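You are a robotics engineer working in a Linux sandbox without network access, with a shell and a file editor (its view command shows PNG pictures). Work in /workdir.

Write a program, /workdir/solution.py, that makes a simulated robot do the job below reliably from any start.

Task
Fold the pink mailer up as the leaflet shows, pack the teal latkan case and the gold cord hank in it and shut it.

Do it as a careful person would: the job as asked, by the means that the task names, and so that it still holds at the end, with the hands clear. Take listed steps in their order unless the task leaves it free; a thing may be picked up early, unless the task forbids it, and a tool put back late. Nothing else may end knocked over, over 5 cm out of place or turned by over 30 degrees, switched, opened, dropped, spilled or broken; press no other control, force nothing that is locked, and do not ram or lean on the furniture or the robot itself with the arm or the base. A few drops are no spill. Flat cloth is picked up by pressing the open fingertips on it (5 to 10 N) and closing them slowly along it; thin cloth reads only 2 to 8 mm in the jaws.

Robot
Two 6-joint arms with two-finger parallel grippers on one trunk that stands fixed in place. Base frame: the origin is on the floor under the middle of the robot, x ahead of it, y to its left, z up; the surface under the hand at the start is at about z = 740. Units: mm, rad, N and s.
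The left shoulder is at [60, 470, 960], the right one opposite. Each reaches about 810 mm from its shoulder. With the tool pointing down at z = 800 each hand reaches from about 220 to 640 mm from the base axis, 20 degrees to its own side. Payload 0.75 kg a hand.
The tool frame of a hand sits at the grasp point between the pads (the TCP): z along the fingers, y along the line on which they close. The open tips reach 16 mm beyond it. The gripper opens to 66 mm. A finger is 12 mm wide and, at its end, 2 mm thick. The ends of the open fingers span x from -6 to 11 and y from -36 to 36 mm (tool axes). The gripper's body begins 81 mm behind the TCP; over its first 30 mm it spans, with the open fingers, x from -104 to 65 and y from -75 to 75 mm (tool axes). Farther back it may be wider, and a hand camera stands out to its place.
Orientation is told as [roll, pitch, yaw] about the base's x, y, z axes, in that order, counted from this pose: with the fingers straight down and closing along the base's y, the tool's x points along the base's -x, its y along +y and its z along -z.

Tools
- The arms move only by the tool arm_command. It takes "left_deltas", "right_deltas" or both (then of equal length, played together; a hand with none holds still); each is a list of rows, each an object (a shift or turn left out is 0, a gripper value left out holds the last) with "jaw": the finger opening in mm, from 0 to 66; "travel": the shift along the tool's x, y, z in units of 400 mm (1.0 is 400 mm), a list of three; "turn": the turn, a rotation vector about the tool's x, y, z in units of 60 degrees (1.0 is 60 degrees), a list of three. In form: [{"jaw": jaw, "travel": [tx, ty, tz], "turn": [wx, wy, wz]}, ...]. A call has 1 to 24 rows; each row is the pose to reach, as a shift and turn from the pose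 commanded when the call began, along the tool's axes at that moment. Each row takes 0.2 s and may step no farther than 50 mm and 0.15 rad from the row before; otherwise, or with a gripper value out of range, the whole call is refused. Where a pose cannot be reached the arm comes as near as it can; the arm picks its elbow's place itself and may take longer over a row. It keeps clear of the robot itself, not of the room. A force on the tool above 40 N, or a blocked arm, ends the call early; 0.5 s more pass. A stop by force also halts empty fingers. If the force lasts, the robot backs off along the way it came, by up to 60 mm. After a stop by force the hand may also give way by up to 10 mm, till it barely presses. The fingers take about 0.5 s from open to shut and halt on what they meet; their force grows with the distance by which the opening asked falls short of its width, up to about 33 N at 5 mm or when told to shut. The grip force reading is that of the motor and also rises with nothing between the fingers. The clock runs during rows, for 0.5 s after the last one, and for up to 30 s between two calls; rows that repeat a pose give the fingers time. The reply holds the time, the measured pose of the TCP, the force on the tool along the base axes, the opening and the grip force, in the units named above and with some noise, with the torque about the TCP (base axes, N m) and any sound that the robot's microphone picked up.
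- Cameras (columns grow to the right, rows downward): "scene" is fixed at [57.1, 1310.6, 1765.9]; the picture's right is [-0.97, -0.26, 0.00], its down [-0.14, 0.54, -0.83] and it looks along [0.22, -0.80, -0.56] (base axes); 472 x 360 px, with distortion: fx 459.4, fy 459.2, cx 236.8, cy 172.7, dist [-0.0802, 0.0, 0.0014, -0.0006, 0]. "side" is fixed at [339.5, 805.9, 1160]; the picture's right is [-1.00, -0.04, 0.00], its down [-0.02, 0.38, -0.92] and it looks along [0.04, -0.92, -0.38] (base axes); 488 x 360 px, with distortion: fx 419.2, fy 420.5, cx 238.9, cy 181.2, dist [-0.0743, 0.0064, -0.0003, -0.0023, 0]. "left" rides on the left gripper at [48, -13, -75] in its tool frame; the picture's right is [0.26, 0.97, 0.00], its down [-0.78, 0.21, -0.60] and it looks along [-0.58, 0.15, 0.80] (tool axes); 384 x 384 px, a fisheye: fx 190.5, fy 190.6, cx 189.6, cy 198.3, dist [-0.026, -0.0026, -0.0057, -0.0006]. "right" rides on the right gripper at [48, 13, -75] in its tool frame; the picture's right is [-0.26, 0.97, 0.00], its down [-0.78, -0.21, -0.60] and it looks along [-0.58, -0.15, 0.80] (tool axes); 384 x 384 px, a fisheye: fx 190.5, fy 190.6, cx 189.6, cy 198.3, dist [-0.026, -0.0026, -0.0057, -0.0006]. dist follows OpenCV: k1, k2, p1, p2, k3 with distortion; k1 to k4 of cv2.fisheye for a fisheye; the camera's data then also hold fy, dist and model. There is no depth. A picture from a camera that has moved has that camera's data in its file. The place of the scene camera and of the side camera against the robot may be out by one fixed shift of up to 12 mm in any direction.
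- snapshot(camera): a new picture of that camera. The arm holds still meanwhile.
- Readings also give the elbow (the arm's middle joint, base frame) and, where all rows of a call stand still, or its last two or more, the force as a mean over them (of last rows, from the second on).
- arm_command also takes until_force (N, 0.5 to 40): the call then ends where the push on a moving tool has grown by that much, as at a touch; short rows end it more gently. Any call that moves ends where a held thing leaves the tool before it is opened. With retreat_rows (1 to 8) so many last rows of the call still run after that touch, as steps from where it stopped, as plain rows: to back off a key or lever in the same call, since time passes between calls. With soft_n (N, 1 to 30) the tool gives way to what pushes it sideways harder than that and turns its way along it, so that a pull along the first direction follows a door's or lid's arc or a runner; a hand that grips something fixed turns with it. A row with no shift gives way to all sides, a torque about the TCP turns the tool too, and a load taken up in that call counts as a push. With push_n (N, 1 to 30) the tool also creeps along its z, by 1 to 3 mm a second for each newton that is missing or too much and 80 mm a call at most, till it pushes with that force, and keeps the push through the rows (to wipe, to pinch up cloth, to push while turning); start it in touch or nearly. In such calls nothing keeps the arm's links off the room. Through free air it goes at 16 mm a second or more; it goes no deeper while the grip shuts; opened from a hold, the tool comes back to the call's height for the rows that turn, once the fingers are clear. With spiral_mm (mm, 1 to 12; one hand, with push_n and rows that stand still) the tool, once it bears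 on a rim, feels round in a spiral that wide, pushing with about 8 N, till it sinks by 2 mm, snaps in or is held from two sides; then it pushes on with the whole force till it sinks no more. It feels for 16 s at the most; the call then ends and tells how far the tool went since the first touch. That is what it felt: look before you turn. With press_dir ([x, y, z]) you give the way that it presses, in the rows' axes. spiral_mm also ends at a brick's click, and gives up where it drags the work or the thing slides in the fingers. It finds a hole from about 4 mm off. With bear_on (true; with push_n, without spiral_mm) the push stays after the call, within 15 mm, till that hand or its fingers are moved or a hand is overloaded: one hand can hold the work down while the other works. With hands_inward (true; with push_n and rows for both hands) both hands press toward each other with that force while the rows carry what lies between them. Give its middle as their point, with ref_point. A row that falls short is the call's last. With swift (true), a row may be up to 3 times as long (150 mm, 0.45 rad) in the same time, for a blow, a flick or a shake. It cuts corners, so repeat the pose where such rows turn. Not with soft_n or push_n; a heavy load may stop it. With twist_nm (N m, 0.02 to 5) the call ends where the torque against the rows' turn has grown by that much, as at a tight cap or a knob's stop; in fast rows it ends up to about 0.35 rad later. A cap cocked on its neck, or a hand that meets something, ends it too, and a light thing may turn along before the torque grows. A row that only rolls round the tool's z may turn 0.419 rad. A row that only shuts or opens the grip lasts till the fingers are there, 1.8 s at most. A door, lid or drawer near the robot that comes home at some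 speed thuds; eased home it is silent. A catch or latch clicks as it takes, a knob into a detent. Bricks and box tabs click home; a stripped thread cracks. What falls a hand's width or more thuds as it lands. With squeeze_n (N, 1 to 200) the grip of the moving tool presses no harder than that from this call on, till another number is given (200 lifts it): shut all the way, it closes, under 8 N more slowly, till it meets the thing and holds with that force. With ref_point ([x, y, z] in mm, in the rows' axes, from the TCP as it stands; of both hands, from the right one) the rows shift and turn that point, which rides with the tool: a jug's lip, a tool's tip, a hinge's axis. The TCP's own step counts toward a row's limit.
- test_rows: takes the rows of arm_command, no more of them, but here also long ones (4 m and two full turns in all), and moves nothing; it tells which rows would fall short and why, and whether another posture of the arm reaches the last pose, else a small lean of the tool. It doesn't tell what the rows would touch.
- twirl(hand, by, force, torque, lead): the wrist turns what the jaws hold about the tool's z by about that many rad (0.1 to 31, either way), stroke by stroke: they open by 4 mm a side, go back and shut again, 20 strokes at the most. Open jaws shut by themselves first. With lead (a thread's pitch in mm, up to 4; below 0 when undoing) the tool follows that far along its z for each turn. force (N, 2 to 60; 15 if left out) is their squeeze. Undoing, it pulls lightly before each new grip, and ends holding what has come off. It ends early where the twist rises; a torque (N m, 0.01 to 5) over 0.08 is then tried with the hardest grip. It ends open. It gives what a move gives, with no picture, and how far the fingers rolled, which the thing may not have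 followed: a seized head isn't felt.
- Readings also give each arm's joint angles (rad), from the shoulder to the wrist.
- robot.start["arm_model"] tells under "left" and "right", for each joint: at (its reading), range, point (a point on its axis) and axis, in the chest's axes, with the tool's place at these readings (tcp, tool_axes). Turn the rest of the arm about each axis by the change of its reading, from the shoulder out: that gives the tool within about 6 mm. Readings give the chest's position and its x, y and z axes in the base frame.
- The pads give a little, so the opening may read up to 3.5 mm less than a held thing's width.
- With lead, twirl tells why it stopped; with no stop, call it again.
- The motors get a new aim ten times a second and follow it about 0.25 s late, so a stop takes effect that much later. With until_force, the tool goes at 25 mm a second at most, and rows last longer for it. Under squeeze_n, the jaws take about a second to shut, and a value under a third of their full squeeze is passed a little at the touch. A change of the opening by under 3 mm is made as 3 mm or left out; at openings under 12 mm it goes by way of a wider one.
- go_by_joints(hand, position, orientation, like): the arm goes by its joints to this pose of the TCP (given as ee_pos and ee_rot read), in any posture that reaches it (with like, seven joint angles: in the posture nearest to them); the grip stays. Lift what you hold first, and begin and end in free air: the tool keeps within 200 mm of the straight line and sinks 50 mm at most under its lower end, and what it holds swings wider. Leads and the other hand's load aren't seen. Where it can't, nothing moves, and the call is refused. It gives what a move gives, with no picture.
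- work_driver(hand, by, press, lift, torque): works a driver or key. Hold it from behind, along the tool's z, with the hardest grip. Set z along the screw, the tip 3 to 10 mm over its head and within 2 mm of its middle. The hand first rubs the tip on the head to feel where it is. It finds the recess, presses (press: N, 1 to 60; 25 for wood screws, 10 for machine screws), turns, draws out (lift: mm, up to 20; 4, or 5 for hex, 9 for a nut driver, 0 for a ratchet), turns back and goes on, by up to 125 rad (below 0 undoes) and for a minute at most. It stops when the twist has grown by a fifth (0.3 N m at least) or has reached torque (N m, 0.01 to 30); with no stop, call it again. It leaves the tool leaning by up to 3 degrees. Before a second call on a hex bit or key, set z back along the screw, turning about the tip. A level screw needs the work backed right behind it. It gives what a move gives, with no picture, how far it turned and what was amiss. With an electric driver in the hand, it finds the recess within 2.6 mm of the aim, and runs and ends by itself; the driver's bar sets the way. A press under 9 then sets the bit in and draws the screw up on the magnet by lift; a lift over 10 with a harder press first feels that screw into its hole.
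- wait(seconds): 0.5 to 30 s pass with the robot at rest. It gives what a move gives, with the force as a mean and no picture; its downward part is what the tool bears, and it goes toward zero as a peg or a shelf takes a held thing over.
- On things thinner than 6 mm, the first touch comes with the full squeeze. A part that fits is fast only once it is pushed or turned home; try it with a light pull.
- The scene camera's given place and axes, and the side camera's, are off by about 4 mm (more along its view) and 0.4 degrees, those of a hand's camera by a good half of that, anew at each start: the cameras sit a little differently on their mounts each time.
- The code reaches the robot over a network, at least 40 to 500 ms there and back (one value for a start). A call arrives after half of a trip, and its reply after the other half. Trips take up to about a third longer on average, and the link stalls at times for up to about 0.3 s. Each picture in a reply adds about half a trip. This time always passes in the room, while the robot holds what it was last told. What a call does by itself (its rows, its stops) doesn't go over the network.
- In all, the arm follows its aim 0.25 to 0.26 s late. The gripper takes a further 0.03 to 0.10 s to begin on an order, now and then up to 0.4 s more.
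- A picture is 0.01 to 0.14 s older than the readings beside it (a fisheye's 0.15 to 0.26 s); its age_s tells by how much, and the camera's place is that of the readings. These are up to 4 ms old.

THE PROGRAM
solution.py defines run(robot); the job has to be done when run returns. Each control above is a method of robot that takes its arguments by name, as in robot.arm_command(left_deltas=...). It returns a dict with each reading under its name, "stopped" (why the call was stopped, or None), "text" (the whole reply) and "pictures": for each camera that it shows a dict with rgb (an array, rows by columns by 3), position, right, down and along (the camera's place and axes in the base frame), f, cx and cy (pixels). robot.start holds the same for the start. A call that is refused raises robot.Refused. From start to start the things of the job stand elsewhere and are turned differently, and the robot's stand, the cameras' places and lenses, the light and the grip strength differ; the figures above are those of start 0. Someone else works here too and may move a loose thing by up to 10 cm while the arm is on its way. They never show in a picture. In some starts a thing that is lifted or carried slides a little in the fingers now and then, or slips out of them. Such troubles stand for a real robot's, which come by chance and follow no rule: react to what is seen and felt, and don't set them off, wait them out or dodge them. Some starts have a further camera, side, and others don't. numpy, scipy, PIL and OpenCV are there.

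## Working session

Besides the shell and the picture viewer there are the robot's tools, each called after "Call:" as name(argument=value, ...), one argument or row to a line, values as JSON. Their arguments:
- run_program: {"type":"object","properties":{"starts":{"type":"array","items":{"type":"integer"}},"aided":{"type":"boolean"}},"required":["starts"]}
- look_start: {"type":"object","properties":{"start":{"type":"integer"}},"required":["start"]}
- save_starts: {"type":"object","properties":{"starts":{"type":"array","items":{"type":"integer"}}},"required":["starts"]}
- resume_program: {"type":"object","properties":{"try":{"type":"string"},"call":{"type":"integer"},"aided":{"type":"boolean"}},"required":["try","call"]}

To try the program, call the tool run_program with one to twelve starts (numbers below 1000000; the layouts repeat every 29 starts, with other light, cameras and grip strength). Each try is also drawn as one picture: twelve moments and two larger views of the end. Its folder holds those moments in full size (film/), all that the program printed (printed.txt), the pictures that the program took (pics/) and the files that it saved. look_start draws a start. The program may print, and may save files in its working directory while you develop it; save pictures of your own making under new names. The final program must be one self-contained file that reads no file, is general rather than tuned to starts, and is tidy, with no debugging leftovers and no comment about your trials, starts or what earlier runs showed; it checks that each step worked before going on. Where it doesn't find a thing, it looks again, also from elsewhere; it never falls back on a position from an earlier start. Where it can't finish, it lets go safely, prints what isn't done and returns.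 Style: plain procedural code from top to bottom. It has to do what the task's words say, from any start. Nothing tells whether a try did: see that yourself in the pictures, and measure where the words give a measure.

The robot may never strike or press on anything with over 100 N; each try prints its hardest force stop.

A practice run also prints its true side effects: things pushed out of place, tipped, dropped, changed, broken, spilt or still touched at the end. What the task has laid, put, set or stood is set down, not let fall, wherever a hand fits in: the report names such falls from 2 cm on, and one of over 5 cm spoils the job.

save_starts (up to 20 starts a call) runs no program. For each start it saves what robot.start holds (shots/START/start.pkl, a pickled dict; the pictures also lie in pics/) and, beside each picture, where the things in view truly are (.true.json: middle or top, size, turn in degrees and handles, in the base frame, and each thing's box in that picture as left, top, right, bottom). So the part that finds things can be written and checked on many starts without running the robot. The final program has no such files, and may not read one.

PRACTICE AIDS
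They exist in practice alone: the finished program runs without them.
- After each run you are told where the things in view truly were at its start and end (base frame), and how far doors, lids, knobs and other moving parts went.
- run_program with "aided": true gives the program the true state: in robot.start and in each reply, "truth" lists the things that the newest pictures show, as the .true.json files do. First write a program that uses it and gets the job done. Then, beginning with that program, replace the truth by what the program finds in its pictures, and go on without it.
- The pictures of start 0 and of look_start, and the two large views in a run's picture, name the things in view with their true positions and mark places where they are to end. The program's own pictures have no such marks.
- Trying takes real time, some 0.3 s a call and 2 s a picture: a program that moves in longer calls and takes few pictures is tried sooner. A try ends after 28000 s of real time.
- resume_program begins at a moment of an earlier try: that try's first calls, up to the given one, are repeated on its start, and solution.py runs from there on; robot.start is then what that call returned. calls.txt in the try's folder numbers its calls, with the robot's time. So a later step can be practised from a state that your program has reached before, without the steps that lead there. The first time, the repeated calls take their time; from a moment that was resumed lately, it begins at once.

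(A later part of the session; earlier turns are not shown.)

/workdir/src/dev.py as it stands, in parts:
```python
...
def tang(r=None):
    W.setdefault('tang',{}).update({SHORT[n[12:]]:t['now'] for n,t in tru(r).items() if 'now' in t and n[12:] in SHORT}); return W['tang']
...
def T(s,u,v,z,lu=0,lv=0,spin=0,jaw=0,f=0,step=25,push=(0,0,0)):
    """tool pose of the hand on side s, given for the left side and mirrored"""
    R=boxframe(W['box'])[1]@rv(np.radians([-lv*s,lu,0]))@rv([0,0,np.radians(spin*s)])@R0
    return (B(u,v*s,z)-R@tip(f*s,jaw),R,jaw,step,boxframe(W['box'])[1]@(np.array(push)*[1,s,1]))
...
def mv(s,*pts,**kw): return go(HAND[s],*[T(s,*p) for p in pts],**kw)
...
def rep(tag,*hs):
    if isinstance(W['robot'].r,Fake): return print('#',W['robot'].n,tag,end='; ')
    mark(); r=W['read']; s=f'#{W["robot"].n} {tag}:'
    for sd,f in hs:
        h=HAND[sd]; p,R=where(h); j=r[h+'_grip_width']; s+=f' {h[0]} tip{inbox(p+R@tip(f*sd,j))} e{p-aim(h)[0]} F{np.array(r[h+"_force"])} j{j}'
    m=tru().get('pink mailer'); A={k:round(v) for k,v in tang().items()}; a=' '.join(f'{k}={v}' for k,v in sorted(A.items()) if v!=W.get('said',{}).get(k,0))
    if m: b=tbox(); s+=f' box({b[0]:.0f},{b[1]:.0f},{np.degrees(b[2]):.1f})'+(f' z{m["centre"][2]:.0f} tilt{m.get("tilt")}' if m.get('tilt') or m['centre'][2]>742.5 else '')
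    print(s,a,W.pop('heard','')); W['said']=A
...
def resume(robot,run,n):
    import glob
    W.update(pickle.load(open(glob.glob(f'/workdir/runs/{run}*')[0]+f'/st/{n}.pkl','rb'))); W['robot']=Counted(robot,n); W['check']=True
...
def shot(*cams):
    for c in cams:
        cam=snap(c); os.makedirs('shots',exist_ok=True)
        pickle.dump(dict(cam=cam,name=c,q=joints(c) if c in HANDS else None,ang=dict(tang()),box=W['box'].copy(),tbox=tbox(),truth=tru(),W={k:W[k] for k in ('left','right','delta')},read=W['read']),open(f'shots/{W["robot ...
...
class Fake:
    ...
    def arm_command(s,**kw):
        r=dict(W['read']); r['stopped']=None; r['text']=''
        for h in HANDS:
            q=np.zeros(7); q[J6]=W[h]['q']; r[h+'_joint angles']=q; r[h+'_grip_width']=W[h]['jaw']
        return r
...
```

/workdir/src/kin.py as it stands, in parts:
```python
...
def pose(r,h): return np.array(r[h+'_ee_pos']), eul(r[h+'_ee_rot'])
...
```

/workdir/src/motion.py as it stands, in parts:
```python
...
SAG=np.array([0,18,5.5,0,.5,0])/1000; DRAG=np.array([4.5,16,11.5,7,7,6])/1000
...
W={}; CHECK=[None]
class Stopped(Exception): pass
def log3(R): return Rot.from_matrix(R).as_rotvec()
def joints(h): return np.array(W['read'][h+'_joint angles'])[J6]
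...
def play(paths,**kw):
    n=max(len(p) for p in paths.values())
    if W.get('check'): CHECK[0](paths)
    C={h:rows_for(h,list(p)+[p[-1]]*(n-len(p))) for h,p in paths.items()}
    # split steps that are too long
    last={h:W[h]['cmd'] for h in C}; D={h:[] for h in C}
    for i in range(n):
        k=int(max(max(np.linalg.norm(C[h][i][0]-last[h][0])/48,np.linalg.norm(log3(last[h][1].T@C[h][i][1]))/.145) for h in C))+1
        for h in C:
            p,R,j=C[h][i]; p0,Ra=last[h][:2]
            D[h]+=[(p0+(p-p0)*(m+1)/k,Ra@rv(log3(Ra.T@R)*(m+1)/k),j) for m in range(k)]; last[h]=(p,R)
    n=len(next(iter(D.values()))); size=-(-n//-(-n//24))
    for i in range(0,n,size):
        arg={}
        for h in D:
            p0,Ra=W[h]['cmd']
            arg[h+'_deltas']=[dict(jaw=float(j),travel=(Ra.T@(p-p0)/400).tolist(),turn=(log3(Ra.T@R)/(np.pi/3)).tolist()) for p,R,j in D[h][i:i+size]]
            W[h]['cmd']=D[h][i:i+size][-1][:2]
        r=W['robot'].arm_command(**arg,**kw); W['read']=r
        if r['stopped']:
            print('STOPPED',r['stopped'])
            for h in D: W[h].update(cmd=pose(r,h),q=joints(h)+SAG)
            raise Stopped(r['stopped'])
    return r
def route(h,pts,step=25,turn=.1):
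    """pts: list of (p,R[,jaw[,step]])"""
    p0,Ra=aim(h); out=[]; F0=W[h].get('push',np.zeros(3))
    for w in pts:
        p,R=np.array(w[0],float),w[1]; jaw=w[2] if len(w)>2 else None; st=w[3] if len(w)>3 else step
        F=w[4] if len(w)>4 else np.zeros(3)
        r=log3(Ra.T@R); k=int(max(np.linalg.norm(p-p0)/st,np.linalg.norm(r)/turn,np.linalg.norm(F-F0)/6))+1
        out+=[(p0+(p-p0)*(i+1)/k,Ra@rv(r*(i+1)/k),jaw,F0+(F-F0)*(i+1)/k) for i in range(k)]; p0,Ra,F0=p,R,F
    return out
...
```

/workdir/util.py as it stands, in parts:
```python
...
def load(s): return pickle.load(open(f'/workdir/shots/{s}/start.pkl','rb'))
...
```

```bash
cd /workdir && cat src/model.py src/calib.py src/kin.py show.py film.py dry.py; ls runs/030*/ runs/030*/pics runs/030*/film; cat runs/030*/printed.txt
```

```text
import numpy as np, cv2
from kin import rv, Rot
HALF=1.3
def build():
    P={}
    def add(n,par,piv,ax,poly): P[n]=dict(parent=par,pivot=np.array([*piv,0.]),axis=np.array([*ax,0.]),poly=np.array([[u,v,0.] for u,v in poly]))
    def sym(h): return h+[(u,-v) for u,v in h[::-1]]
    add('base',None,(0,0),(0,1),sym([(-56.5,93.3),(56.5,93.3)]))
    add('front','base',(-56.5,0),(0,1),sym([(-109,3),(-112,8),(-118.5,10.5),(-118.5,90),(-56.5,90)]))
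    add('back','base',(56.5,0),(0,-1),sym([(56.5,90),(119.4,90)]))
    add('lid','back',(119.4,0),(0,-1),sym([(119.4,82),(229,82)]))
    add('tuck','lid',(229,0),(0,-1),sym([(229,77),(266,77),(276,74.3),(283,67),(285.5,57)]))
    for s,k in ((1,'L'),(-1,'R')):
        def side(n,par,v,poly): add(n+k,par if par in P else par+k,(0,s*v),(s,0),[(a,s*b) for a,b in poly])
        side('fear','front',90,[(-60,90),(-117,90),(-117,116),(-102,141),(-60,141)])
        side('bear','back',90,[(60,90),(118,90),(118,116),(102.5,141),(60,141)])
        side('outer','base',93.3,[(-56.5,93.3),(56.5,93.3),(56.5,156.3),(-56.5,156.3)])
        side('top','outer',156.3,[(-53.5,156.3),(53.5,156.3),(53.5,163.2),(-53.5,163.2)])
        side('inner','top',163.2,[(-53.5,163.2),(53.5,163.2),(51,223),(-51,223)])
        side('wing','lid',82,[(123.5,82),(221.5,82),(204,135),(170,135),(153,125),(139,113),(129,99)])
    return P
PANELS=build()
def frames(ang):
    F={}
    for n,p in PANELS.items():
        if p['parent'] is None: F[n]=(np.eye(3),np.zeros(3)); continue
        R,t=F[p['parent']]; Q=rv(p['axis']*np.radians(ang.get(n,0.)))
        F[n]=(R@Q,t+R@(p['pivot']-Q@p['pivot']))
    return F
def lens(cam,X):
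    x,y,z=X[...,0],X[...,1],X[...,2]; k=cam['dist']
    if cam['model']=='fisheye':
        r=np.hypot(x,y)+1e-9; th=np.minimum(np.arctan2(r,z),1.45); t2=th*th
        s=th*(1+t2*(k[0]+t2*(k[1]+t2*(k[2]+t2*k[3]))))/r; a,b=x*s,y*s
    else:
        z=np.maximum(z,1e-3); a,b=x/z,y/z; r2=np.minimum(a*a+b*b,1.5); g=1+r2*(k[0]+r2*(k[1]+r2*k[4]))
        a,b=a*g+2*k[2]*a*b+k[3]*(r2+2*a*a), b*g+k[2]*(r2+2*b*b)+2*k[3]*a*b
    return np.stack([cam['f']*a+cam['cx'],cam['fy']*b+cam['cy']],-1)
def campose(cam): return np.array(cam['position'],float), Rot.from_matrix(np.array([cam['right'],cam['down'],cam['along']]).T).as_matrix()
def outline(step=5):
    X=[];N=[]
    for n,p in PANELS.items():
        Q=p['poly']; sg=np.sign(np.cross(Q,np.roll(Q,-1,0))[:,2].sum())
        for a,b in zip(Q,np.roll(Q,-1,0)):
            L=np.linalg.norm(b-a); k=max(1,int(L/step)); nn=sg*np.cross((b-a)/L,[0,0,1])
            for i in range(k):
                x=a+(b-a)*(i+.5)/k
                if not any(cv2.pointPolygonTest(o['poly'][:,:2].astype(np.float32),tuple((x+nn*d)[:2]),False)>=0 for o in PANELS.values() for d in (1,4.5)):
                    X.append(x);N.append(nn)
    return np.array(X),np.array(N)
OX,ON=outline()
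def samp(img,p): return cv2.remap(img,p[...,0].astype(np.float32),p[...,1].astype(np.float32),cv2.INTER_LINEAR)
def fitflat(cam,c,R,ranges=(24,16,10,6,4,3,3)):
    """camera pose (c,R) in box frame"""
    im=cv2.GaussianBlur(cam['rgb'].astype(np.float32),(0,0),.7)
    pk=(im[...,0]*.6+im[...,2]*.4-im[...,1]); br=im.max(2)
    X=OX+[0,0,HALF]
    for W in ranges:
        f=lambda c,R,X:lens(cam,(X-c)@R)
        p=f(c,R,X); t=f(c,R,X+np.cross(ON,[0,0,1]))-p; n=np.c_[t[:,1],-t[:,0]]; n/=np.linalg.norm(n,axis=1,keepdims=True)
        n*=np.sign(((f(c,R,X+ON)-p)*n).sum(1))[:,None]
        s=np.arange(-W-3,W+3.01,.5); Q=p[:,None]+s[:,None]*n[:,None]
        a=samp(pk,Q); b=samp(br,Q)
        g=(a[:,:-4]-a[:,4:])/(b[:,:-4]+b[:,4:]+1)*2
        g=g[:,4:-4]; ok=(np.minimum(b[:,:-12],b[:,12:])>55)&(b[:,12:]>.6*b[:,:-12]); g=g*ok
        i=np.clip(g.argmax(1),1,g.shape[1]-2); r=np.arange(len(i)); g0,g1,g2=g[r,i-1],g[r,i],g[r,i+1]
        d=-W+.5*(i+np.clip(.5*(g0-g2)/np.minimum(g0-2*g1+g2,-1e-6),-1,1)); use=(g1>.06)&(g0>0)&(g2>0)
        tg=((p*n).sum(1)+d)[use]; Xu=X[use]; nu=n[use]
        for it in range(4):
            res=lambda c,R:(f(c,R,Xu)*nu).sum(1)-tg
            e=res(c,R); J=np.array([res(c+v[:3],rv(v[3:]/200)@R)-e for v in np.eye(6)*.1]).T/.1
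            w=1/(1+(e/(W/6))**2); H=J.T@(J*w[:,None])+np.eye(6)*(.002*W); dx=-np.linalg.solve(H,J.T@(w*e))
            c=c+dx[:3];R=rv(dx[3:]/200)@R
    return c,R,np.median(np.abs(e)),(np.abs(e)<1).sum()
from motion import *
from model import *
from scipy.optimize import least_squares
def finger_edges(jaw):
    X=[];T=[]
    for sg in (1,-1):
        for a,b,t0,t1,n,o in (((-1.5,0,17),(-25.7,6.8,-49),.06,.9,14,1),((8,0,17),(-1.5,0,17),.3,.7,4,1),((8,2.4,17),(17.45,21.7,-29),.1,.6,10,-1)):
            a,b=[(np.array(p)+[0,jaw/2,0])*[1,sg,1] for p in (a,b)]
            for t in np.linspace(t0,t1,n): X.append(a+(b-a)*t);T.append((b-a)/np.linalg.norm(b-a)*sg*o)
    return np.array(X),np.array(T)
def fit_mount(h,cams,jaws):
    a=W[h]; c0,Rc=a['given']; x=np.zeros(6)
    for Wd in (12,8,5,3,3):
        f=lambda x,cam,X:lens(cam,(X-c0-x[:3])@rv(x[3:]/200)@Rc); obs=[]
        for cam,j in zip(cams,jaws):
            X,T=finger_edges(j); p=f(x,cam,X); t=f(x,cam,X+T)-p; n=np.c_[t[:,1],-t[:,0]]; n/=np.linalg.norm(n,axis=1,keepdims=True)
            im=cv2.GaussianBlur(cam['rgb'].max(2).astype(np.float32),(0,0),.6); s=np.arange(-Wd-1,Wd+1.01,.25); b=samp(im,p[:,None]+s[:,None]*n[:,None])
            g=(b[:,:-8]-b[:,8:])*(b[:,8:]<80); u=g.max(1)>35
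            obs.append((cam,X[u],n[u],((p*n).sum(1)-Wd+g.argmax(1)*.25)[u]))
        r=least_squares(lambda x:np.concatenate([((f(x,cam,X)*n).sum(1)-tg)/.5 for cam,X,n,tg in obs]+[x/[2,2,2,.6,.6,.6]]),x,loss='soft_l1'); x=r.x
    a['mount']=(c0+x[:3],rv(x[3:]/200).T@Rc); return x
def eye(h,q,off=None):
    p,R=fk(W[h],q+(W[h]['off'] if off is None else off)); c,Rc=W[h]['mount']; return p+R@c,R@Rc
def boxframe(b): return np.array([b[0],b[1],b[3]]),rv([0,0,b[2]])
def flat_edges(cam,c,R,Wd):
    im=cv2.GaussianBlur(cam['rgb'].astype(np.float32),(0,0),.7)
    pk=(im[...,0]*.6+im[...,2]*.4-im[...,1]); br=im.max(2); X=OX+[0,0,HALF]
    f=lambda X:lens(cam,(X-c)@R)
    p=f(X); t=f(X+np.cross(ON,[0,0,1]))-p; n=np.c_[t[:,1],-t[:,0]]; n/=np.linalg.norm(n,axis=1,keepdims=True)
    n*=np.sign(((f(X+ON)-p)*n).sum(1))[:,None]
    s=np.arange(-Wd-3,Wd+3.01,.5); Q=p[:,None]+s[:,None]*n[:,None]; a=samp(pk,Q); b=samp(br,Q)
    g=((a[:,:-4]-a[:,4:])/(b[:,:-4]+b[:,4:]+1)*2)[:,4:-4]*((np.minimum(b[:,:-12],b[:,12:])>55)&(b[:,12:]>.6*b[:,:-12]))
    i=np.clip(g.argmax(1),1,g.shape[1]-2); r=np.arange(len(i)); g0,g1,g2=g[r,i-1],g[r,i],g[r,i+1]
    d=-Wd+.5*(i+np.clip(.5*(g0-g2)/np.minimum(g0-2*g1+g2,-1e-6),-1,1)); u=(g1>.06)&(g0>0)&(g2>0)
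    return X[u],n[u],((p*n).sum(1)+d)[u]
def bundle(views,b):
    x=np.r_[np.zeros(12),b[0],b[1],b[2]*200,741.3,np.zeros(6)]
    def cp(x,h,q):
        k=HANDS.index(h); c,R=eye(h,q,x[6*k:6*k+6]/200); B,RB=boxframe(x[12:16]/[1,1,200,1]); c=c+R@x[16+3*k:19+3*k]; return RB.T@(c-B),RB.T@R
    x0=x.copy(); sig=np.r_[[6]*12,30,30,30,2,[1]*6]
    for Wd in (24,16,10,6,4,3):
        obs=[flat_edges(cam,*cp(x,h,q),Wd) for h,q,cam in views]
        def res(x):
            o=[]
            for (h,q,cam),(X,n,tg) in zip(views,obs): c,R=cp(x,h,q); o.append((lens(cam,(X-c)@R)*n).sum(1)-tg)
            return np.concatenate(o)
        for it in range(3):
            e=res(x); J=np.array([res(x+v)-e for v in np.eye(len(x))*.05]).T/.05; w=1/(1+(e/(Wd/5))**2)/(Wd/2)**2
            x=x-np.linalg.solve(J.T@(J*w[:,None])+np.diag(sig**-2.),J.T@(w*e)+(x-x0)/sig**2)
    for k,h in enumerate(HANDS): W[h]['off']=x[6*k:6*k+6]/200
    W['box']=x[12:16]/[1,1,200,1]
    print('bundle',np.degrees(x[:12]/200).round(2),x[12:].round(1),np.median(np.abs(e)).round(2),len(e))
def calibrate(b):
    views=[]
    for h in HANDS:
        a=W[h]; c,Rc=campose(W['robot'].start['pictures'][h]); p,R=fk(a,a['at']); a['given']=(R.T@(c-p),R.T@Rc)
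    for x,y,z,e in ((330,130,900,(-10,10,0)),(380,120,850,(-15,15,-40)),(300,130,860,(-5,-10,30)),(360,130,830,(0,0,-50))):
        both(*[[([x,b[1]*.5+s*y,z],deg(s*e[0],e[1],s*e[2]),66)] for s in (1,-1)])
        for h in HANDS: views.append((h,joints(h),snap(h)))
    for h in HANDS: print(h,'mount',fit_mount(h,[v[2] for v in views if v[0]==h],[66]*4).round(1))
    bundle(views,b)
import numpy as np
from scipy.spatial.transform import Rotation as Rot
R0=np.diag([-1.,1,-1])
def rv(w): return Rot.from_rotvec(w).as_matrix()
def eul(e): return Rot.from_euler('xyz',e).as_matrix()@R0
def pose(r,h): return np.array(r[h+'_ee_pos']), eul(r[h+'_ee_rot'])
J6=[0,1,3,4,5,6]
def mkarm(start,h):
    m=start['arm_model'][h]; c=np.array([0,0,960.])
    ax=np.array(m['axis'])[J6]; ax/=np.linalg.norm(ax,axis=1,keepdims=True)
    return dict(at=np.array(m['at'])[J6],pt=np.array(m['point'])[J6]+c,ax=ax,tcp=np.array(m['tcp'])+c,R=Rot.from_matrix(np.array(m['tool_axes']).T).as_matrix(),rng=np.array(m['range'])[J6])
def fk(a,q,jac=False):
    R=np.eye(3); t=np.zeros(3); A=[];P=[]
    for j in range(6):
        A.append(R@a['ax'][j]); P.append(R@a['pt'][j]+t)
        Q=rv(a['ax'][j]*(q[j]-a['at'][j])); t=t+R@(a['pt'][j]-Q@a['pt'][j]); R=R@Q
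    p=R@a['tcp']+t
    if not jac: return p,R@a['R']
    A=np.array(A); return p,R@a['R'],np.vstack([np.cross(A,p-np.array(P)).T,A.T])
def ik(a,p,R,q):
    q=np.array(q,float)
    for i in range(50):
        p1,R1,J=fk(a,q,True); e=np.r_[(p-p1)/300,Rot.from_matrix(R@R1.T).as_rotvec()]; J[:3]/=300
        if np.abs(e).max()<1e-6: break
        d=np.linalg.solve(J.T@J+1e-5*np.eye(6),J.T@e); q+=d*min(1,0.3/np.abs(d).max())
    return q,np.abs(e).max()
import sys,glob
from util import *
run=glob.glob(f'/workdir/runs/{sys.argv[1]}*')[0]; fs=sorted(glob.glob(run+'/pics/*.png'))
sel=sys.argv[2]; k=float(sys.argv[3]) if len(sys.argv)>3 else 1.25
if ':' in sel: a,b=sel.split(':'); fs=fs[int(a) if a else None:int(b) if b else None]
else: fs=[f for n in sel.split(',') for f in fs if os.path.basename(f).startswith(n.zfill(3)+'_') or os.path.basename(f)==n+'.png']
ims=[]
for f in fs:
    im=np.array(Image.open(f).convert('RGB')); im=(255*(im/255.)**.8).astype(np.uint8)
    x=max(0,(im.shape[1]-384)//2); c=np.zeros((384,384,3),np.uint8); im=im[:384,x:x+384]; c[:im.shape[0],:im.shape[1]]=im; c=up(c,k)
    cv2.putText(c,os.path.basename(f)[:-4],(3,14),0,.5,(255,255,0),1); ims.append(c)
n=min(len(ims),int(1950/(384*k))); ims+=[ims[0]*0]*(-len(ims)%n)
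save('/workdir/v/m.png',np.vstack([np.hstack(ims[i:i+n]) for i in range(0,len(ims),n)]))
import sys,glob
from util import *
run=glob.glob(f'/workdir/runs/{sys.argv[1]}*')[0]; fs=sorted(glob.glob(run+'/film/*.png')); ims=[]
sel=[int(x) for x in sys.argv[2].split(',')] if len(sys.argv)>2 else range(len(fs))
for i in sel:
    f=fs[i]; im=np.array(Image.open(f).convert('RGB')); h,w=im.shape[:2]; im=up(im[int(h*.25):int(h*.72),int(w*.3):int(w*.72)],480/(w*.42)); im=(255*(im/255.)**.8).astype(np.uint8)
    cv2.putText(im,os.path.basename(f)[:-4],(3,14),0,.5,(255,255,0),1); ims.append(im)
n=min(4,len(ims)); ims+=[ims[0]*0]*(-len(ims)%n)
save('/workdir/v/m.png',np.vstack([np.hstack(ims[i:i+n]) for i in range(0,len(ims),n)]))
import sys,os; sys.path.insert(0,'/workdir'); sys.path.insert(0,'/workdir/src')
os.makedirs('/tmp/dry',exist_ok=True); os.chdir('/tmp/dry')
import dev,solution
solution.run(dev.Fake(None))
runs/030_start18/:
calls.txt
film
film.png
pics
printed.txt
shots
solution.py
st

runs/030_start18/film:
00_480s.png
01_480s.png
02_511s.png
03_511s.png
04_540s.png
05_540s.png
06_571s.png
07_571s.png
08_609s.png
09_609s.png
10_616s.png
11_616s.png

runs/030_start18/pics:
203_left.json
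203_left.png
215_side.json
215_side.png
216_left.json
216_left.png

   near at #157 of 12 rows: {'l q4': (0.24, 8)}
#157 45: l tip[-26.4  93.7  43.4] e[-1.3  1.3 -3. ] F[-0.8  1.8  1.7] j27.9 l tip[-28.5  73.8  62.8] e[-1.3  1.3 -3. ] F[-0.8  1.8  1.7] j27.9 box(362,-4,-2.0) back=86 bearL=91 bearR=80 innerL=91 outerR=1 topL=32 
#159 F10: l tip[-28.3  95.8  37.2] e[-2.8  3.5 -5.2] F[ 1.9 -2.   6.3] j25.8 box(361,-4,-2.0) bearL=92 fearL=89 innerL=100 outerL=88 topL=43 
#161 F18: l tip[-28.4  97.   35.1] e[-2.9  4.1 -6.8] F[ 3.  -8.1 13. ] j27.3 box(361,-4,-2.0) innerL=102 topL=45 
#163 F25: l tip[-29.2  96.7  34.9] e[-3.6  3.7 -6.9] F[ 5.1 -9.1 14.3] j27.6 box(361,-4,-2.0) bearL=91 innerL=100 topL=48 
#165 F31: l tip[-29.5  97.9  32.7] e[-4.   4.1 -8.5] F[  7.2 -11.2  18.3] j29.4 box(361,-4,-2.0) innerL=96 topL=53 
#166 dwell: l tip[-30.2  98.7  32. ] e[-4.6  4.9 -9.2] F[  6.3 -11.2  18.4] j29.4 box(360,-3,-2.0) bearR=79 innerL=90 topL=61 

#169 off: l tip[-29.2  94.8  36.6] e[-3.8  2.  -7.5] F[-3.   5.9 -3.3] j28.8 box(361,-3,-2.0) z743 tilt1 bearR=80 fearL=90 innerL=98 outerL=90 topL=42 

   near at #170 of 10 rows: {'l q4': (0.24, 2)}
STOPPED stopped in row 5 (left hand): the held thing left the tool; the commanded pose is now the measured one
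Traceback (most recent call last):
  File "solution.py", line 11, in run
    mv(s,*[P((-1,z),lv,j,6,(-2,0)) for z,lv,j in ((42,35,28),(40,22,26),(36,10,22),(30,0,18))]); rep('down',(s,1))
    ~~^^^^^^^^^^^^^^^^^^^^^^^^^^^^^^^^^^^^^^^^^^^^^^^^^^^^^^^^^^^^^^^^^^^^^^^^^^^^^^^^^^^^^^^^^
  File "/workdir/src/dev.py", line 32, in mv
    def mv(s,*pts,**kw): return go(HAND[s],*[T(s,*p) for p in pts],**kw)
                                ~~^^^^^^^^^^^^^^^^^^^^^^^^^^^^^^^^^^^^^^
  File "/workdir/src/motion.py", line 63, in go
    def go(h,*pts,step=25,**kw): return play({h:route(h,pts,step)},**kw)
                                        ~~~~^^^^^^^^^^^^^^^^^^^^^^^^^^^^
  File "/workdir/src/motion.py", line 52, in play
    raise Stopped(r['stopped'])
motion.Stopped: stopped in row 5 (left hand): the held thing left the tool; the commanded pose is now the measured one
```

View /workdir/start0/pics/000_scene.png

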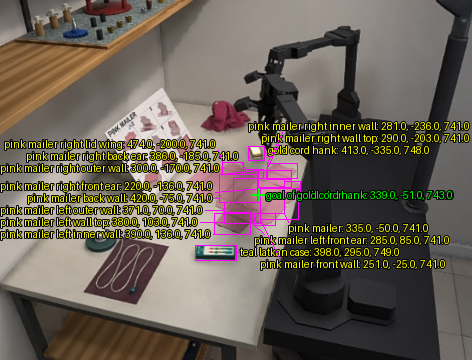

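```bash
cd /workdir && python3 show.py 030 : 1.6 && cat runs/029*/printed.txt | tail -30 && python3 - <<'E'
import pickle,glob
d=pickle.load(open(sorted(glob.glob('/workdir/runs/030*/shots/*.pkl'))[0],'rb'))
for k,v in d['truth'].items():
    if 'mailer' in k and ('left' in k or k=='pink mailer' or 'lid'==k[-3:] or 'tuck' in k): print(k,v)
E
```

```text
#122 hold: r tip[  9.9 -32.8   2.5] e[-2.1  1.3 -0.3] F[ 2.3  2.8 24.2] j0.0 box(370,0,-3.1)  
#123 push: l tip[  1.9 223.6   1. ] e[2.1 1.6 1.2] F[-3.2 14.1 -1.3] j31.8 r tip[ 10.  -33.6   2.2] e[-2.   0.6 -0.6] F[ 0.1 -1.5 26.9] j0.0 box(370,0,-3.1)  
#124 lifted: l tip[  1.3 194.1  53.9] e[1.3 2.2 1.6] F[-1.9  6.1  3.4] j30.6 r tip[ 10.  -33.6   2.2] e[-2.   0.6 -0.6] F[ 2.2  3.2 25.6] j0.0 box(370,0,-3.1) innerL=52 topL=9 
#125 free: box(370,0,-3.1) innerL=19 topL=-1 
#128 gripped: l tip[ -0.5 168.1  37.2] e[-0.5 -1.3 -2.1] F[ 5.7 -6.3 -1.1] j1.8 box(370,0,-3.1) innerL=56 outerL=8 topL=11 
#129 raised: l tip[-2.6 96.1 92.9] e[-2.5  0.1 -9. ] F[-2.6  7.2 -4.6] j1.8 r tip[  8.3 -32.6   3.2] e[-2.9  1.6  0.5] F[ 1.5  1.4 24.3] j0.0 box(368,0,-1.9) innerL=30 outerL=79 topL=5 
#132 free: box(368,0,-1.9) outerL=44 topL=4 
#138 hold: l tip[-21.5  52.5   2.7] e[-1.6  0.5 -0.1] F[-1.4  0.4 24. ] j0.0 box(368,-0,-2.1) fearR=99 outerL=43 

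   near at #139 of 3 rows: {'l fing-front': (0, 2)}
#141 gripped: r tip[ 72.3 -94.6  29.1] e[ 2.5 -0.5 -1.9] F[-3.3 -0.5  5. ] j1.8 box(368,-3,-2.8) back=27 bearR=79 

   near at #142 of 12 rows: {'hands rail': (10, 11), 'r fing-fearR': (0, 11)}
#142 raised: r tip[ 39.  -95.4  30.5] e[ 2.4 -1.3  3.6] F[3.3 0.6 4.8] j1.8 l tip[-22.9  52.5   5.5] e[-2.8  0.6  2.7] F[ 0.3  0.1 14.7] j0.0 box(366,-4,-3.7) back=86 front=79 

   near at #144 of 2 rows: {'hands rail': (10, 0), 'r fing-fearR': (-1, 0)}

   near at #145 of 14 rows: {'hands rail': (11, 0), 'l fing-front': (0, 0)}
#145 off: r tip[ 39.3 -95.8  29.9] e[ 2.7 -1.6  2.9] F[ 4.1  1.4 16.4] j1.8 box(366,-4,-4.0) fearR=100 lid=-1 
#147 straddle: l tip[-22.4 143.   32.3] e[ 1.5 -1.9  3.3] F[-4.7  4.9  7.3] j50.1 box(366,-4,-4.0) outerL=80 

   near at #149 of 13 rows: {'l fing-innerL': (-5, 12)}
#149 upright: l tip[-27.3  94.1  49.1] e[ 0.7 -1.2  1.8] F[-3.3  6.5  3.9] j50.1 r tip[ 39.  -95.9  30.2] e[ 2.4 -1.8  3.3] F[ 5.2 -0.9 16.1] j1.8 box(365,-4,-3.0) back=85 bearL=105 innerL=53 outerL=91 topL=13 

   near at #151 of 8 rows: {'l q4': (0.25, 3)}
#151 half: l tip[-28.3  91.9  41.7] e[-0.4 -2.8  2.4] F[-2.2  4.1  3.3] j47.1 r tip[ 39.2 -95.8  30.4] e[ 2.6 -1.7  3.4] F[ 2.5  0.5 15.6] j1.8 box(364,-4,-2.9) bearL=110 innerL=99 outerL=92 topL=16 
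#152 down: l tip[-26.3  90.4  36.2] e[ 1.3 -4.6  7.9] F[-1.9  5.7  8.7] j20.7 r tip[ 39.  -95.9  30.2] e[ 2.4 -1.8  3.3] F[ 2.4 -0.9 18.2] j1.8 box(364,-5,-3.1) bearL=91 fearL=90 innerL=126 outerL=90 topL=31 
#154 pinch: l tip[-26.7  91.2  32.2] e[ 0.9 -5.8  3.9] F[ 2.6 -8.8 -0.2] j9.0 r tip[ 37.9 -94.9  30.2] e[ 1.3 -0.8  3.3] F[ 2.2  0.9 16.7] j1.8 box(363,-4,-3.1) bearL=90 fearR=99 front=80 innerL=123 topL=54 
pink mailer {'name': 'pink mailer', 'centre': [360.0, -3.0, 741.0], 'size': [186.0, 113.0, 3.0], 'yaw': -92.0, 'tilt': 0, 'foot_top_z': [740.0, 743.0]}
pink mailer left wall top {'name': 'pink mailer left wall top', 'centre': [363.0, 89.0, 806.0], 'moves': 'turns', 'axis': [1.0, -0.03, 0.0], 'pivot': [363.0, 92.0, 804.0], 'now': 60.8, 'shut_open': [90.0, 0.0]}
pink mailer left front ear {'name': 'pink mailer left front ear', 'centre': [327.0, 88.0, 775.0], 'handles': [[347.0, 88.0, 774.0]], 'moves': 'turns', 'axis': [0.15, -0.01, -0.99], 'pivot': [302.0, 89.0, 773.0], 'now': 88.9, 'shut_open': [90.0, 0.0]}
pink mailer left outer wall {'name': 'pink mailer left outer wall', 'centre': [363.0, 91.0, 773.0], 'moves': 'turns', 'axis': [1.0, -0.03, 0.0], 'pivot': [363.0, 90.0, 741.0], 'now': 88.0, 'shut_open': [90.0, 0.0]}
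pink mailer left inner wall {'name': 'pink mailer left inner wall', 'centre': [363.0, 70.0, 782.0], 'handles': [[362.0, 58.0, 762.0]], 'moves': 'turns', 'axis': [1.0, -0.03, 0.0], 'pivot': [363.0, 87.0, 808.0], 'now': 89.5, 'shut_open': [90.0, 0.0]}
pink mailer left back ear {'name': 'pink mailer left back ear', 'centre': [397.0, 85.0, 773.0], 'handles': [[377.0, 86.0, 771.0]], 'moves': 'turns', 'axis': [0.07, 0.0, 1.0], 'pivot': [422.0, 85.0, 774.0], 'now': 90.9, 'shut_open': [90.0, 0.0]}
pink mailer left lid wing {'name': 'pink mailer left lid wing', 'centre': [429.0, 100.0, 859.0], 'handles': [[431.0, 123.0, 871.0]], 'moves': 'turns', 'axis': [0.08, 0.0, 1.0], 'pivot': [428.0, 77.0, 857.0], 'now': 0.0, 'shut_open': [90.0, 0.0]}
```

View /workdir/v/m.png

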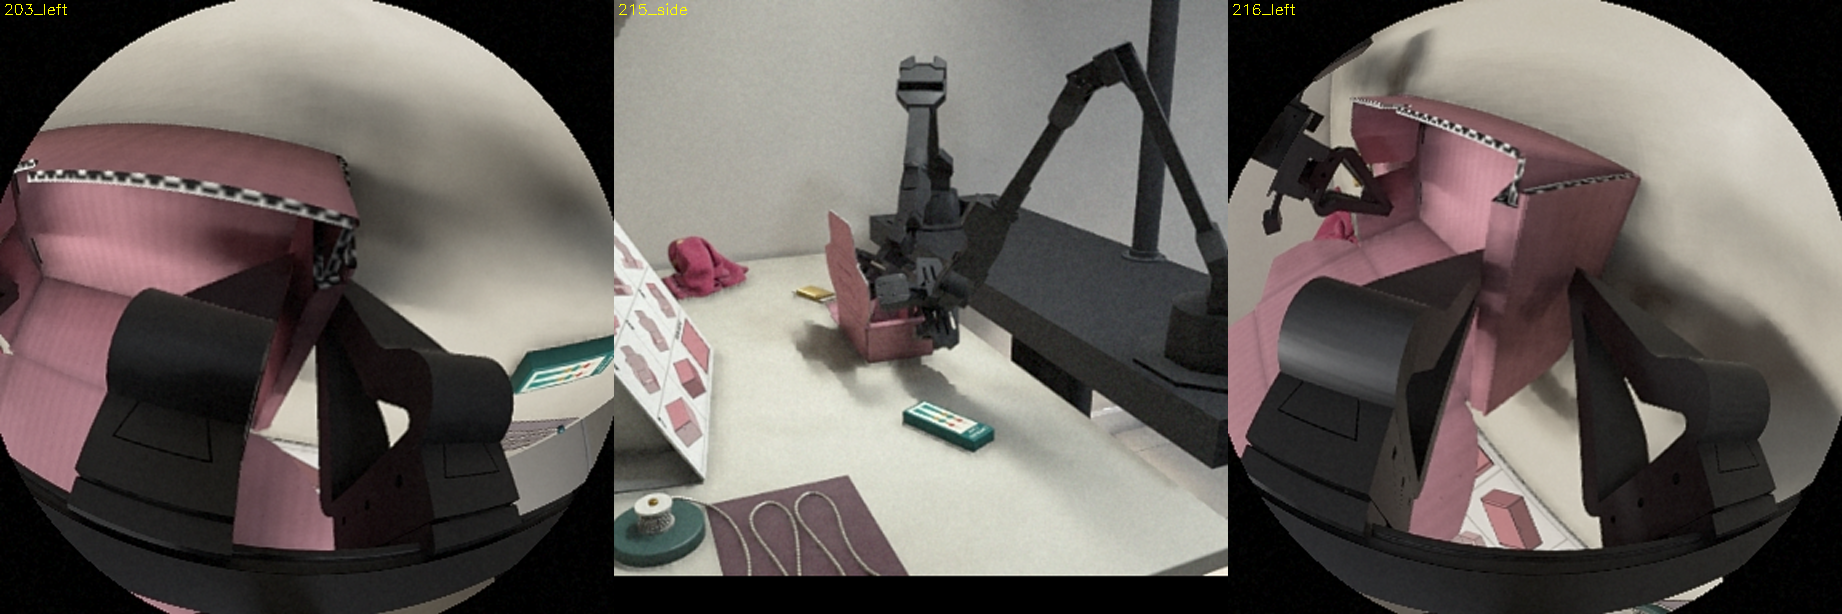

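```bash
cd /workdir
python3 - <<'E'
import re
s=open('src/motion.py').read()
a=s.index("    n=len(next(iter(D.values())))"); b=s.index("def route")
s=s[:a]+'''    n=len(next(iter(D.values()))); i=0
    while i<n:
        size=-(-(n-i)//-(-(n-i)//24)); arg={}
        for h in D:
            p0,Ra=W[h]['cmd']
            arg[h+'_deltas']=[dict(jaw=float(j),travel=(Ra.T@(p-p0)/400).tolist(),turn=(log3(Ra.T@R)/(np.pi/3)).tolist()) for p,R,j in D[h][i:i+size]]
            W[h]['cmd']=D[h][i:i+size][-1][:2]
        r=W['robot'].arm_command(**arg,**kw); W['read']=r
        if r['stopped']:
            print('STOPPED',r['stopped'])
            for h in D: W[h]['cmd']=pose(r,h)
            if 'left the tool' in r['stopped']:
                i+=max(int(re.search(r'row (\\d+)',r['stopped'])[1])-2,0); continue
            for h in D: W[h].update(q=joints(h)+SAG,push=np.zeros(3),bend=0)
            raise Stopped(r['stopped'])
        i+=size
    return r
'''+s[b:]
s=s.replace("import numpy as np","import re\nimport numpy as np",1)
open('src/motion.py','w').write(s)
E
cat > solution.py <<'E'
import sys; sys.path.insert(0,'/workdir/src')
from fold import *
def run(robot):
    resume(robot,'029',156); s=1; u=-25
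    def P(xz,lv,jaw,st=6,F=(0,0),f=1): return (u,93.3+xz[0],xz[1]+1.4,-15,lv,0,jaw,f,st,(0,*F))
    def wait(t,tag): W['robot'].wait(seconds=t); rep(tag,(s,1)); print('   grip',W['read']['left_finger_force'],{k:v for k,v in tang().items() if k in('outerL','topL','innerL')})
    mv(s,P((1,30),0,20),P((1,30),0,20),P((1,10),0,20)); wait(.5,'deep')
    mv(s,*[P((0,10),0,j) for j in (14,8,0,0,0)]); wait(1,'pinch'); wait(10,'dwell'); shot('side','left')
    mv(s,P((0,10),0,0,6,(0,-20))); wait(3,'push')
    for lv in (5,-5,5):
        mv(s,P((0,10),lv,0,6,(0,-20))); wait(1,f'rock{lv}')
    mv(s,P((0,10),0,0),P((3,12),0,24),P((8,12),0,40),P((8,12),0,40)); wait(1,'open'); shot('side','left')
E
```

```text
(no output)
```

Call:
resume_program(
  try="029_start18",
  call=156,
  aided=true,
)

```text
start 18: the program ran to its end; ended at 619 s after 19 calls; force stops 0; side effects: order box right back ear is still touched; order box left inner is still touched; order box right front ear is still touched; picture: runs/031_start18/film.png
truly, at the start (base frame, mm): pink mailer middle [314.0, 49.0, 741.0], turned -91.0 degrees; teal latkan case middle [396.0, 345.0, 749.0], turned 25.0 degrees; pink mailer inside top [318.0, 49.0, 743.0], turned -91.0 degrees; gold cord hank middle [410.0, -287.0, 748.0], turned -156.0 degrees; pink mailer left back ear middle [404.0, 162.0, 741.0], turned to 0.0 degrees (shut 90.0, open 0.0); pink mailer left outer wall middle [317.0, 174.0, 741.0], turned to -0.0 degrees (shut 90.0, open 0.0); pink mailer left wall top middle [318.0, 209.0, 741.0], turned to 0.0 degrees (shut 90.0, open 0.0); pink mailer left inner wall middle [319.0, 243.0, 741.0], turned to 0.0 degrees (shut 90.0, open 0.0); pink mailer left lid wing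 middle [492.0, 150.0, 741.0], turned to 0.0 degrees (shut 90.0, open 0.0); pink mailer back wall middle [402.0, 47.0, 741.0], turned to -0.0 degrees (shut 90.0, open 0.0); pink mailer left front ear middle [231.0, 166.0, 741.0], turned to -0.0 degrees (shut 90.0, open 0.0); pink mailer lid middle [489.0, 45.0, 741.0], turned to -0.0 degrees (shut 90.0, open 0.0); pink mailer right outer wall middle [311.0, -76.0, 741.0], turned to -0.0 degrees (shut 90.0, open 0.0); pink mailer right wall top middle [310.0, -111.0, 741.0], turned to 0.0 degrees (shut 90.0, open 0.0); pink mailer right front ear middle [225.0, -64.0, 741.0], turned to -0.0 degrees (shut 90.0, open 0.0); pink mailer right inner wall middle [309.0, -145.0, 741.0], turned to 0.0 degrees (shut 90.0, open 0.0)
truly, at the end (base frame, mm): pink mailer middle [360.0, 2.0, 742.0], turned -94.0 degrees; teal latkan case middle [396.0, 345.0, 749.0], turned 25.0 degrees; pink mailer inside top [364.0, 2.0, 744.0], turned -94.0 degrees; gold cord hank middle [410.0, -287.0, 748.0], turned -156.0 degrees; pink mailer right back ear middle [388.0, -96.0, 773.0], turned to 77.2 degrees (shut 90.0, open 0.0); pink mailer left front ear middle [330.0, 94.0, 777.0], turned to 89.2 degrees (shut 90.0, open 0.0); pink mailer left inner wall middle [365.0, 76.0, 784.0], turned to 102.6 degrees (shut 90.0, open 0.0); pink mailer left outer wall middle [367.0, 96.0, 775.0], turned to 88.4 degrees (shut 90.0, open 0.0); pink mailer left wall top middle [366.0, 94.0, 809.0], turned to 48.9 degrees (shut 90.0, open 0.0); pink mailer right outer wall middle [352.0, -123.0, 742.0], turned to 0.8 degrees (shut 90.0, open 0.0); pink mailer left back ear middle [400.0, 89.0, 775.0], turned to 89.6 degrees (shut 90.0, open 0.0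); pink mailer right front ear middle [318.0, -82.0, 775.0], turned to 97.6 degrees (shut 90.0, open 0.0); pink mailer right wall top middle [349.0, -157.0, 742.0], turned to 0.1 degrees (shut 90.0, open 0.0); pink mailer front wall middle [299.0, 6.0, 773.0], turned to 81.6 degrees (shut 90.0, open 0.0); pink mailer right lid wing middle [419.0, -109.0, 859.0], turned to 0.0 degrees (shut 90.0, open 0.0); pink mailer back wall middle [419.0, -2.0, 774.0], turned to 85.7 degrees (shut 90.0, open 0.0)
truly, parts that move: pink mailer left back ear turns from 90 (shut) to 0 (open) degrees: 0 at the start, 0 to 90.4 on the way, 89.6 at the end; pink mailer left outer wall turns from 90 (shut) to 0 (open) degrees: -0 at the start, -0 to 90.5 on the way, 88.4 at the end; pink mailer left wall top turns from 90 (shut) to 0 (open) degrees: 0 at the start, 0 to 63.4 on the way, 48.9 at the end; pink mailer left inner wall turns from 90 (shut) to 0 (open) degrees: 0 at the start, 0 to 122.5 on the way, 102.6 at the end; pink mailer left lid wing turns from 90 (shut) to 0 (open) degrees: 0 at the start, 0 to 0 on the way, 0 at the end; pink mailer back wall turns from 90 (shut) to 0 (open) degrees: -0 at the start, -0 to 85.7 on the way, 85.7 at the end; pink mailer left front ear turns from 90 (shut) to 0 (open) degrees: -0 at the start, -0 to 90 on the way, 89.2 at the end; pink mailer lid turns from 90 (shut) to 0 (open) degrees: -0 at the start, -0 to -0 on the way, -0 at the end
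#158 deep: l tip[-24.2  92.5  12.6] e[ 0.5 -0.9  1.2] F[ 1.8 -2.   3. ] j18.3 box(363,-4,-3.2) back=86 innerL=121 topL=48 
   grip 0.9 {'outerL': 90.4, 'topL': 48.4, 'innerL': 121.4}

   near at #159 of 5 rows: {'l fing-innerL': (-4, 2)}
#160 pinch: l tip[-26.8  93.4   9.5] e[-2.  -3.7 -1.9] F[ 2.7 -9.8  0.1] j8.1 box(362,-2,-3.1) bearR=78 fearR=98 front=81 topL=58 
   grip 29.2 {'outerL': 90.4, 'topL': 58.5, 'innerL': 121.0}
#161 dwell: l tip[-26.7  95.   10.1] e[-1.9 -2.1 -1.3] F[ 0.1 -7.6  0.5] j8.1 box(362,-0,-3.4) innerL=120 topL=59 
   grip 29.2 {'outerL': 90.4, 'topL': 59.1, 'innerL': 120.5}

   near at #164 of 4 rows: {'l fing-innerL': (-3, 3)}
#165 push: l tip[-27.  95.   9.] e[-2.2 -2.1 -2.3] F[  4.6 -10.6  16.5] j8.1 box(361,0,-3.5) bearR=77 innerL=119 topL=60 
   grip 28.9 {'outerL': 90.4, 'topL': 60.3, 'innerL': 119.3}

   near at #166 of 1 rows: {'l fing-innerL': (-8, 0)}
#167 rock5: l tip[-27.3  95.3   9.1] e[-2.5 -2.2 -1.9] F[  5.5 -14.    8.1] j8.7 box(361,0,-3.7)  
   grip 30.1 {'outerL': 90.4, 'topL': 60.4, 'innerL': 119.3}

   near at #168 of 2 rows: {'l fing-innerL': (-3, 0), 'l fing-topL': (-1, 1)}
#169 rock-5: l tip[-28.2  96.7   8.3] e[-3.1 -1.1 -3.5] F[-1.9  2.1 15.5] j9.0 box(360,1,-3.3) front=82 innerL=116 topL=63 
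   grip 29.9 {'outerL': 90.3, 'topL': 63.4, 'innerL': 116.4}

   near at #170 of 2 rows: {'l fing-innerL': (-8, 1)}
#171 rock5: l tip[-27.8  96.2   7.9] e[-2.9 -1.3 -3.1] F[  5.9 -13.9   6.9] j8.7 box(360,1,-3.4) fearR=97 innerL=117 
   grip 30.4 {'outerL': 90.2, 'topL': 62.8, 'innerL': 117.0}

   near at #172 of 8 rows: {'l fing-innerL': (-7, 0), 'l fing-topL': (-5, 2)}
#173 open: l tip[-26.5  99.8  12.8] e[-1.1 -1.2 -0.5] F[-1.8  3.7  0.3] j39.6 box(360,2,-3.8) z743 tilt1 fearL=89 fearR=98 innerL=103 outerL=88 outerR=1 topL=49 
   grip 0.7 {'outerL': 88.4, 'topL': 49.2, 'innerL': 102.7}
```

```bash
cd /workdir
cat > solution.py <<'E'
import sys; sys.path.insert(0,'/workdir/src')
from fold import *
def run(robot):
    resume(robot,'029',156); s=1; u=-22
    def P(xz,lv,jaw,st=6,F=(0,0),f=1): return (u,93.3+xz[0],xz[1]+1.4,np.interp(lv,[15,33],[-15,-13]),lv,0,jaw,f,st,(0,*F))
    def wait(t,tag): W['robot'].wait(seconds=t); rep(tag,(s,1)); print('   grip',W['read']['left_finger_force'],{k:v for k,v in tang().items() if k in('outerL','topL','innerL')})
    mv(s,*[P((-1,z),lv,j,6,(-2,0)) for z,lv,j in ((30,0,22),(38,10,28),(42,22,34),(40,35,40),(36,48,44),(32,62,44))]); wait(.5,'62')
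    for F in (12,24,34,44,52):
        mv(s,P((-1,25),62,44,6,(-2,-F))); wait(6,f'F{F}')
        if W['read']['left_force'][2]>31: break
    wait(15,'dwell'); shot('side','left')
    mv(s,P((-1,36),62,50,6,(-2,0))); wait(1,'off')
E
python3 dry.py | grep -E "near|Error"
```

```text
   near at #157 of 17 rows: {'l q4': (0.2, 9)}
```

Call:
resume_program(
  try="029_start18",
  call=156,
  aided=true,
)

```text
start 18: the program ran to its end; ended at 648 s after 17 calls; force stops 0; side effects: order box right back ear is still touched; order box left side is still touched; picture: runs/032_start18/film.png
truly, at the start (base frame, mm): pink mailer middle [314.0, 49.0, 741.0], turned -91.0 degrees; teal latkan case middle [396.0, 345.0, 749.0], turned 25.0 degrees; pink mailer inside top [318.0, 49.0, 743.0], turned -91.0 degrees; gold cord hank middle [410.0, -287.0, 748.0], turned -156.0 degrees; pink mailer left back ear middle [404.0, 162.0, 741.0], turned to 0.0 degrees (shut 90.0, open 0.0); pink mailer left outer wall middle [317.0, 174.0, 741.0], turned to -0.0 degrees (shut 90.0, open 0.0); pink mailer left wall top middle [318.0, 209.0, 741.0], turned to 0.0 degrees (shut 90.0, open 0.0); pink mailer left inner wall middle [319.0, 243.0, 741.0], turned to 0.0 degrees (shut 90.0, open 0.0); pink mailer left lid wing middle [492.0, 150.0, 741.0], turned to 0.0 degrees (shut 90.0, open 0.0); pink mailer back wall middle [402.0, 47.0, 741.0], turned to -0.0 degrees (shut 90.0, open 0.0); pink mailer left front ear middle [231.0, 166.0, 741.0], turned to -0.0 degrees (shut 90.0, open 0.0); pink mailer lid middle [489.0, 45.0, 741.0], turned to -0.0 degrees (shut 90.0, open 0.0); pink mailer right outer wall middle [311.0, -76.0, 741.0], turned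 to -0.0 degrees (shut 90.0, open 0.0); pink mailer right wall top middle [310.0, -111.0, 741.0], turned to 0.0 degrees (shut 90.0, open 0.0); pink mailer right front ear middle [225.0, -64.0, 741.0], turned to -0.0 degrees (shut 90.0, open 0.0); pink mailer right inner wall middle [309.0, -145.0, 741.0], turned to 0.0 degrees (shut 90.0, open 0.0)
truly, at the end (base frame, mm): pink mailer middle [351.0, -8.0, 742.0], turned -87.0 degrees; teal latkan case middle [396.0, 345.0, 749.0], turned 25.0 degrees; gold cord hank middle [410.0, -287.0, 748.0], turned -156.0 degrees; pink mailer left wall top middle [346.0, 87.0, 809.0], turned to 27.8 degrees (shut 90.0, open 0.0); pink mailer right back ear middle [390.0, -98.0, 773.0], turned to 84.7 degrees (shut 90.0, open 0.0); pink mailer left outer wall middle [346.0, 87.0, 775.0], turned to 87.0 degrees (shut 90.0, open 0.0); pink mailer left inner wall middle [347.0, 54.0, 809.0], turned to 71.1 degrees (shut 90.0, open 0.0); pink mailer left back ear middle [379.0, 84.0, 774.0], turned to 89.2 degrees (shut 90.0, open 0.0); pink mailer left front ear middle [312.0, 80.0, 775.0], turned to 89.1 degrees (shut 90.0, open 0.0); pink mailer right outer wall middle [359.0, -133.0, 742.0], turned to 0.8 degrees (shut 90.0, open 0.0); pink mailer right front ear middle [322.0, -96.0, 774.0], turned to 99.1 degrees (shut 90.0, open 0.0); pink mailer left lid wing middle [407.0, 100.0, 861.0], turned to 0.0 degrees (shut 90.0, open 0.0); pink mailer right wall top middle [361.0, -167.0, 742.0], turned to 0.1 degrees (shut 90.0, open 0.0); pink mailer right lid wing middle [420.0, -110.0, 860.0], turned to 0.0 degrees (shut 90.0, open 0.0); pink mailer back wall middle [409.0, -5.0, 774.0], turned to 87.5 degrees (shut 90.0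, open 0.0); pink mailer right inner wall middle [363.0, -202.0, 742.0], turned to 0.0 degrees (shut 90.0, open 0.0)
truly, parts that move: pink mailer left back ear turns from 90 (shut) to 0 (open) degrees: 0 at the start, 0 to 94.8 on the way, 89.2 at the end; pink mailer left outer wall turns from 90 (shut) to 0 (open) degrees: -0 at the start, -0 to 90.5 on the way, 87 at the end; pink mailer left wall top turns from 90 (shut) to 0 (open) degrees: 0 at the start, 0 to 55.8 on the way, 27.8 at the end; pink mailer left inner wall turns from 90 (shut) to 0 (open) degrees: 0 at the start, 0 to 122.5 on the way, 71.1 at the end; pink mailer left lid wing turns from 90 (shut) to 0 (open) degrees: 0 at the start, 0 to 0 on the way, 0 at the end; pink mailer back wall turns from 90 (shut) to 0 (open) degrees: -0 at the start, -0 to 87.5 on the way, 87.5 at the end; pink mailer left front ear turns from 90 (shut) to 0 (open) degrees: -0 at the start, -0 to 91.8 on the way, 89.1 at the end; pink mailer lid turns from 90 (shut) to 0 (open) degrees: -0 at the start, -0 to -0 on the way, -0 at the end

   near at #157 of 17 rows: {'l q4': (0.2, 9)}
#158 62: l tip[-21.4  92.4  32.7] e[ 0.6 -0.2 -0.2] F[0.2 0.  1. ] j45.0 box(360,-5,-1.0) back=86 bearL=95 bearR=80 fearL=92 innerL=71 outerL=88 topL=28 
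   grip 0.1 {'outerL': 88.4, 'topL': 27.8, 'innerL': 71.1}
#160 F12: l tip[-24.5  95.8  21. ] e[-2.   3.3 -5.3] F[ 1.3 -2.8  8.6] j44.1 box(360,-5,-1.0) bearL=94 fearL=88 innerL=93 outerL=83 topL=31 
   grip 4.4 {'outerL': 82.8, 'topL': 31.1, 'innerL': 93.2}
#162 F24: l tip[-24.   96.7  19.4] e[-1.4  3.7 -6.1] F[ 7.4 -8.6 16.4] j45.9 box(360,-5,-1.0) bearL=93 innerL=94 topL=33 
   grip 8.9 {'outerL': 82.9, 'topL': 32.8, 'innerL': 93.8}
#164 F34: l tip[-25.1  98.5  16.7] e[-2.1  4.9 -7.8] F[ 6.8 -9.4 22.1] j48.0 box(360,-5,-1.0) back=87 bearL=90 topL=36 
   grip 11.6 {'outerL': 82.9, 'topL': 35.5, 'innerL': 94.0}
#166 F44: l tip[-26.   99.8  14.6] e[-2.9  5.8 -9.3] F[ 10.8 -13.9  29.3] j49.2 box(359,-4,-1.0) bearL=89 
   grip 15.4 {'outerL': 83.1, 'topL': 36.4, 'innerL': 93.9}
#168 F52: l tip[-26.9 100.   13.6] e[-3.5  5.8 -9.9] F[ 11.  -15.9  34.3] j50.1 box(359,-4,-1.0) innerL=93 topL=38 
   grip 18.0 {'outerL': 83.2, 'topL': 38.0, 'innerL': 92.7}
#169 dwell: l tip[-27.5 100.3  12.7] e[ -4.1   6.2 -10.9] F[ 10.8 -16.5  33. ] j50.1 box(359,-3,-1.0) innerL=90 topL=42 
   grip 18.3 {'outerL': 83.4, 'topL': 41.6, 'innerL': 89.8}
#173 off: l tip[-21.1  90.1  36.3] e[ 0.9 -2.1 -1.2] F[ 0.   2.1 -2.7] j49.8 box(351,-8,3.0) back=88 bearR=85 fearL=89 innerL=71 outerL=87 outerR=1 topL=28 
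   grip 0.6 {'outerL': 86.9, 'topL': 27.8, 'innerL': 71.1}
```

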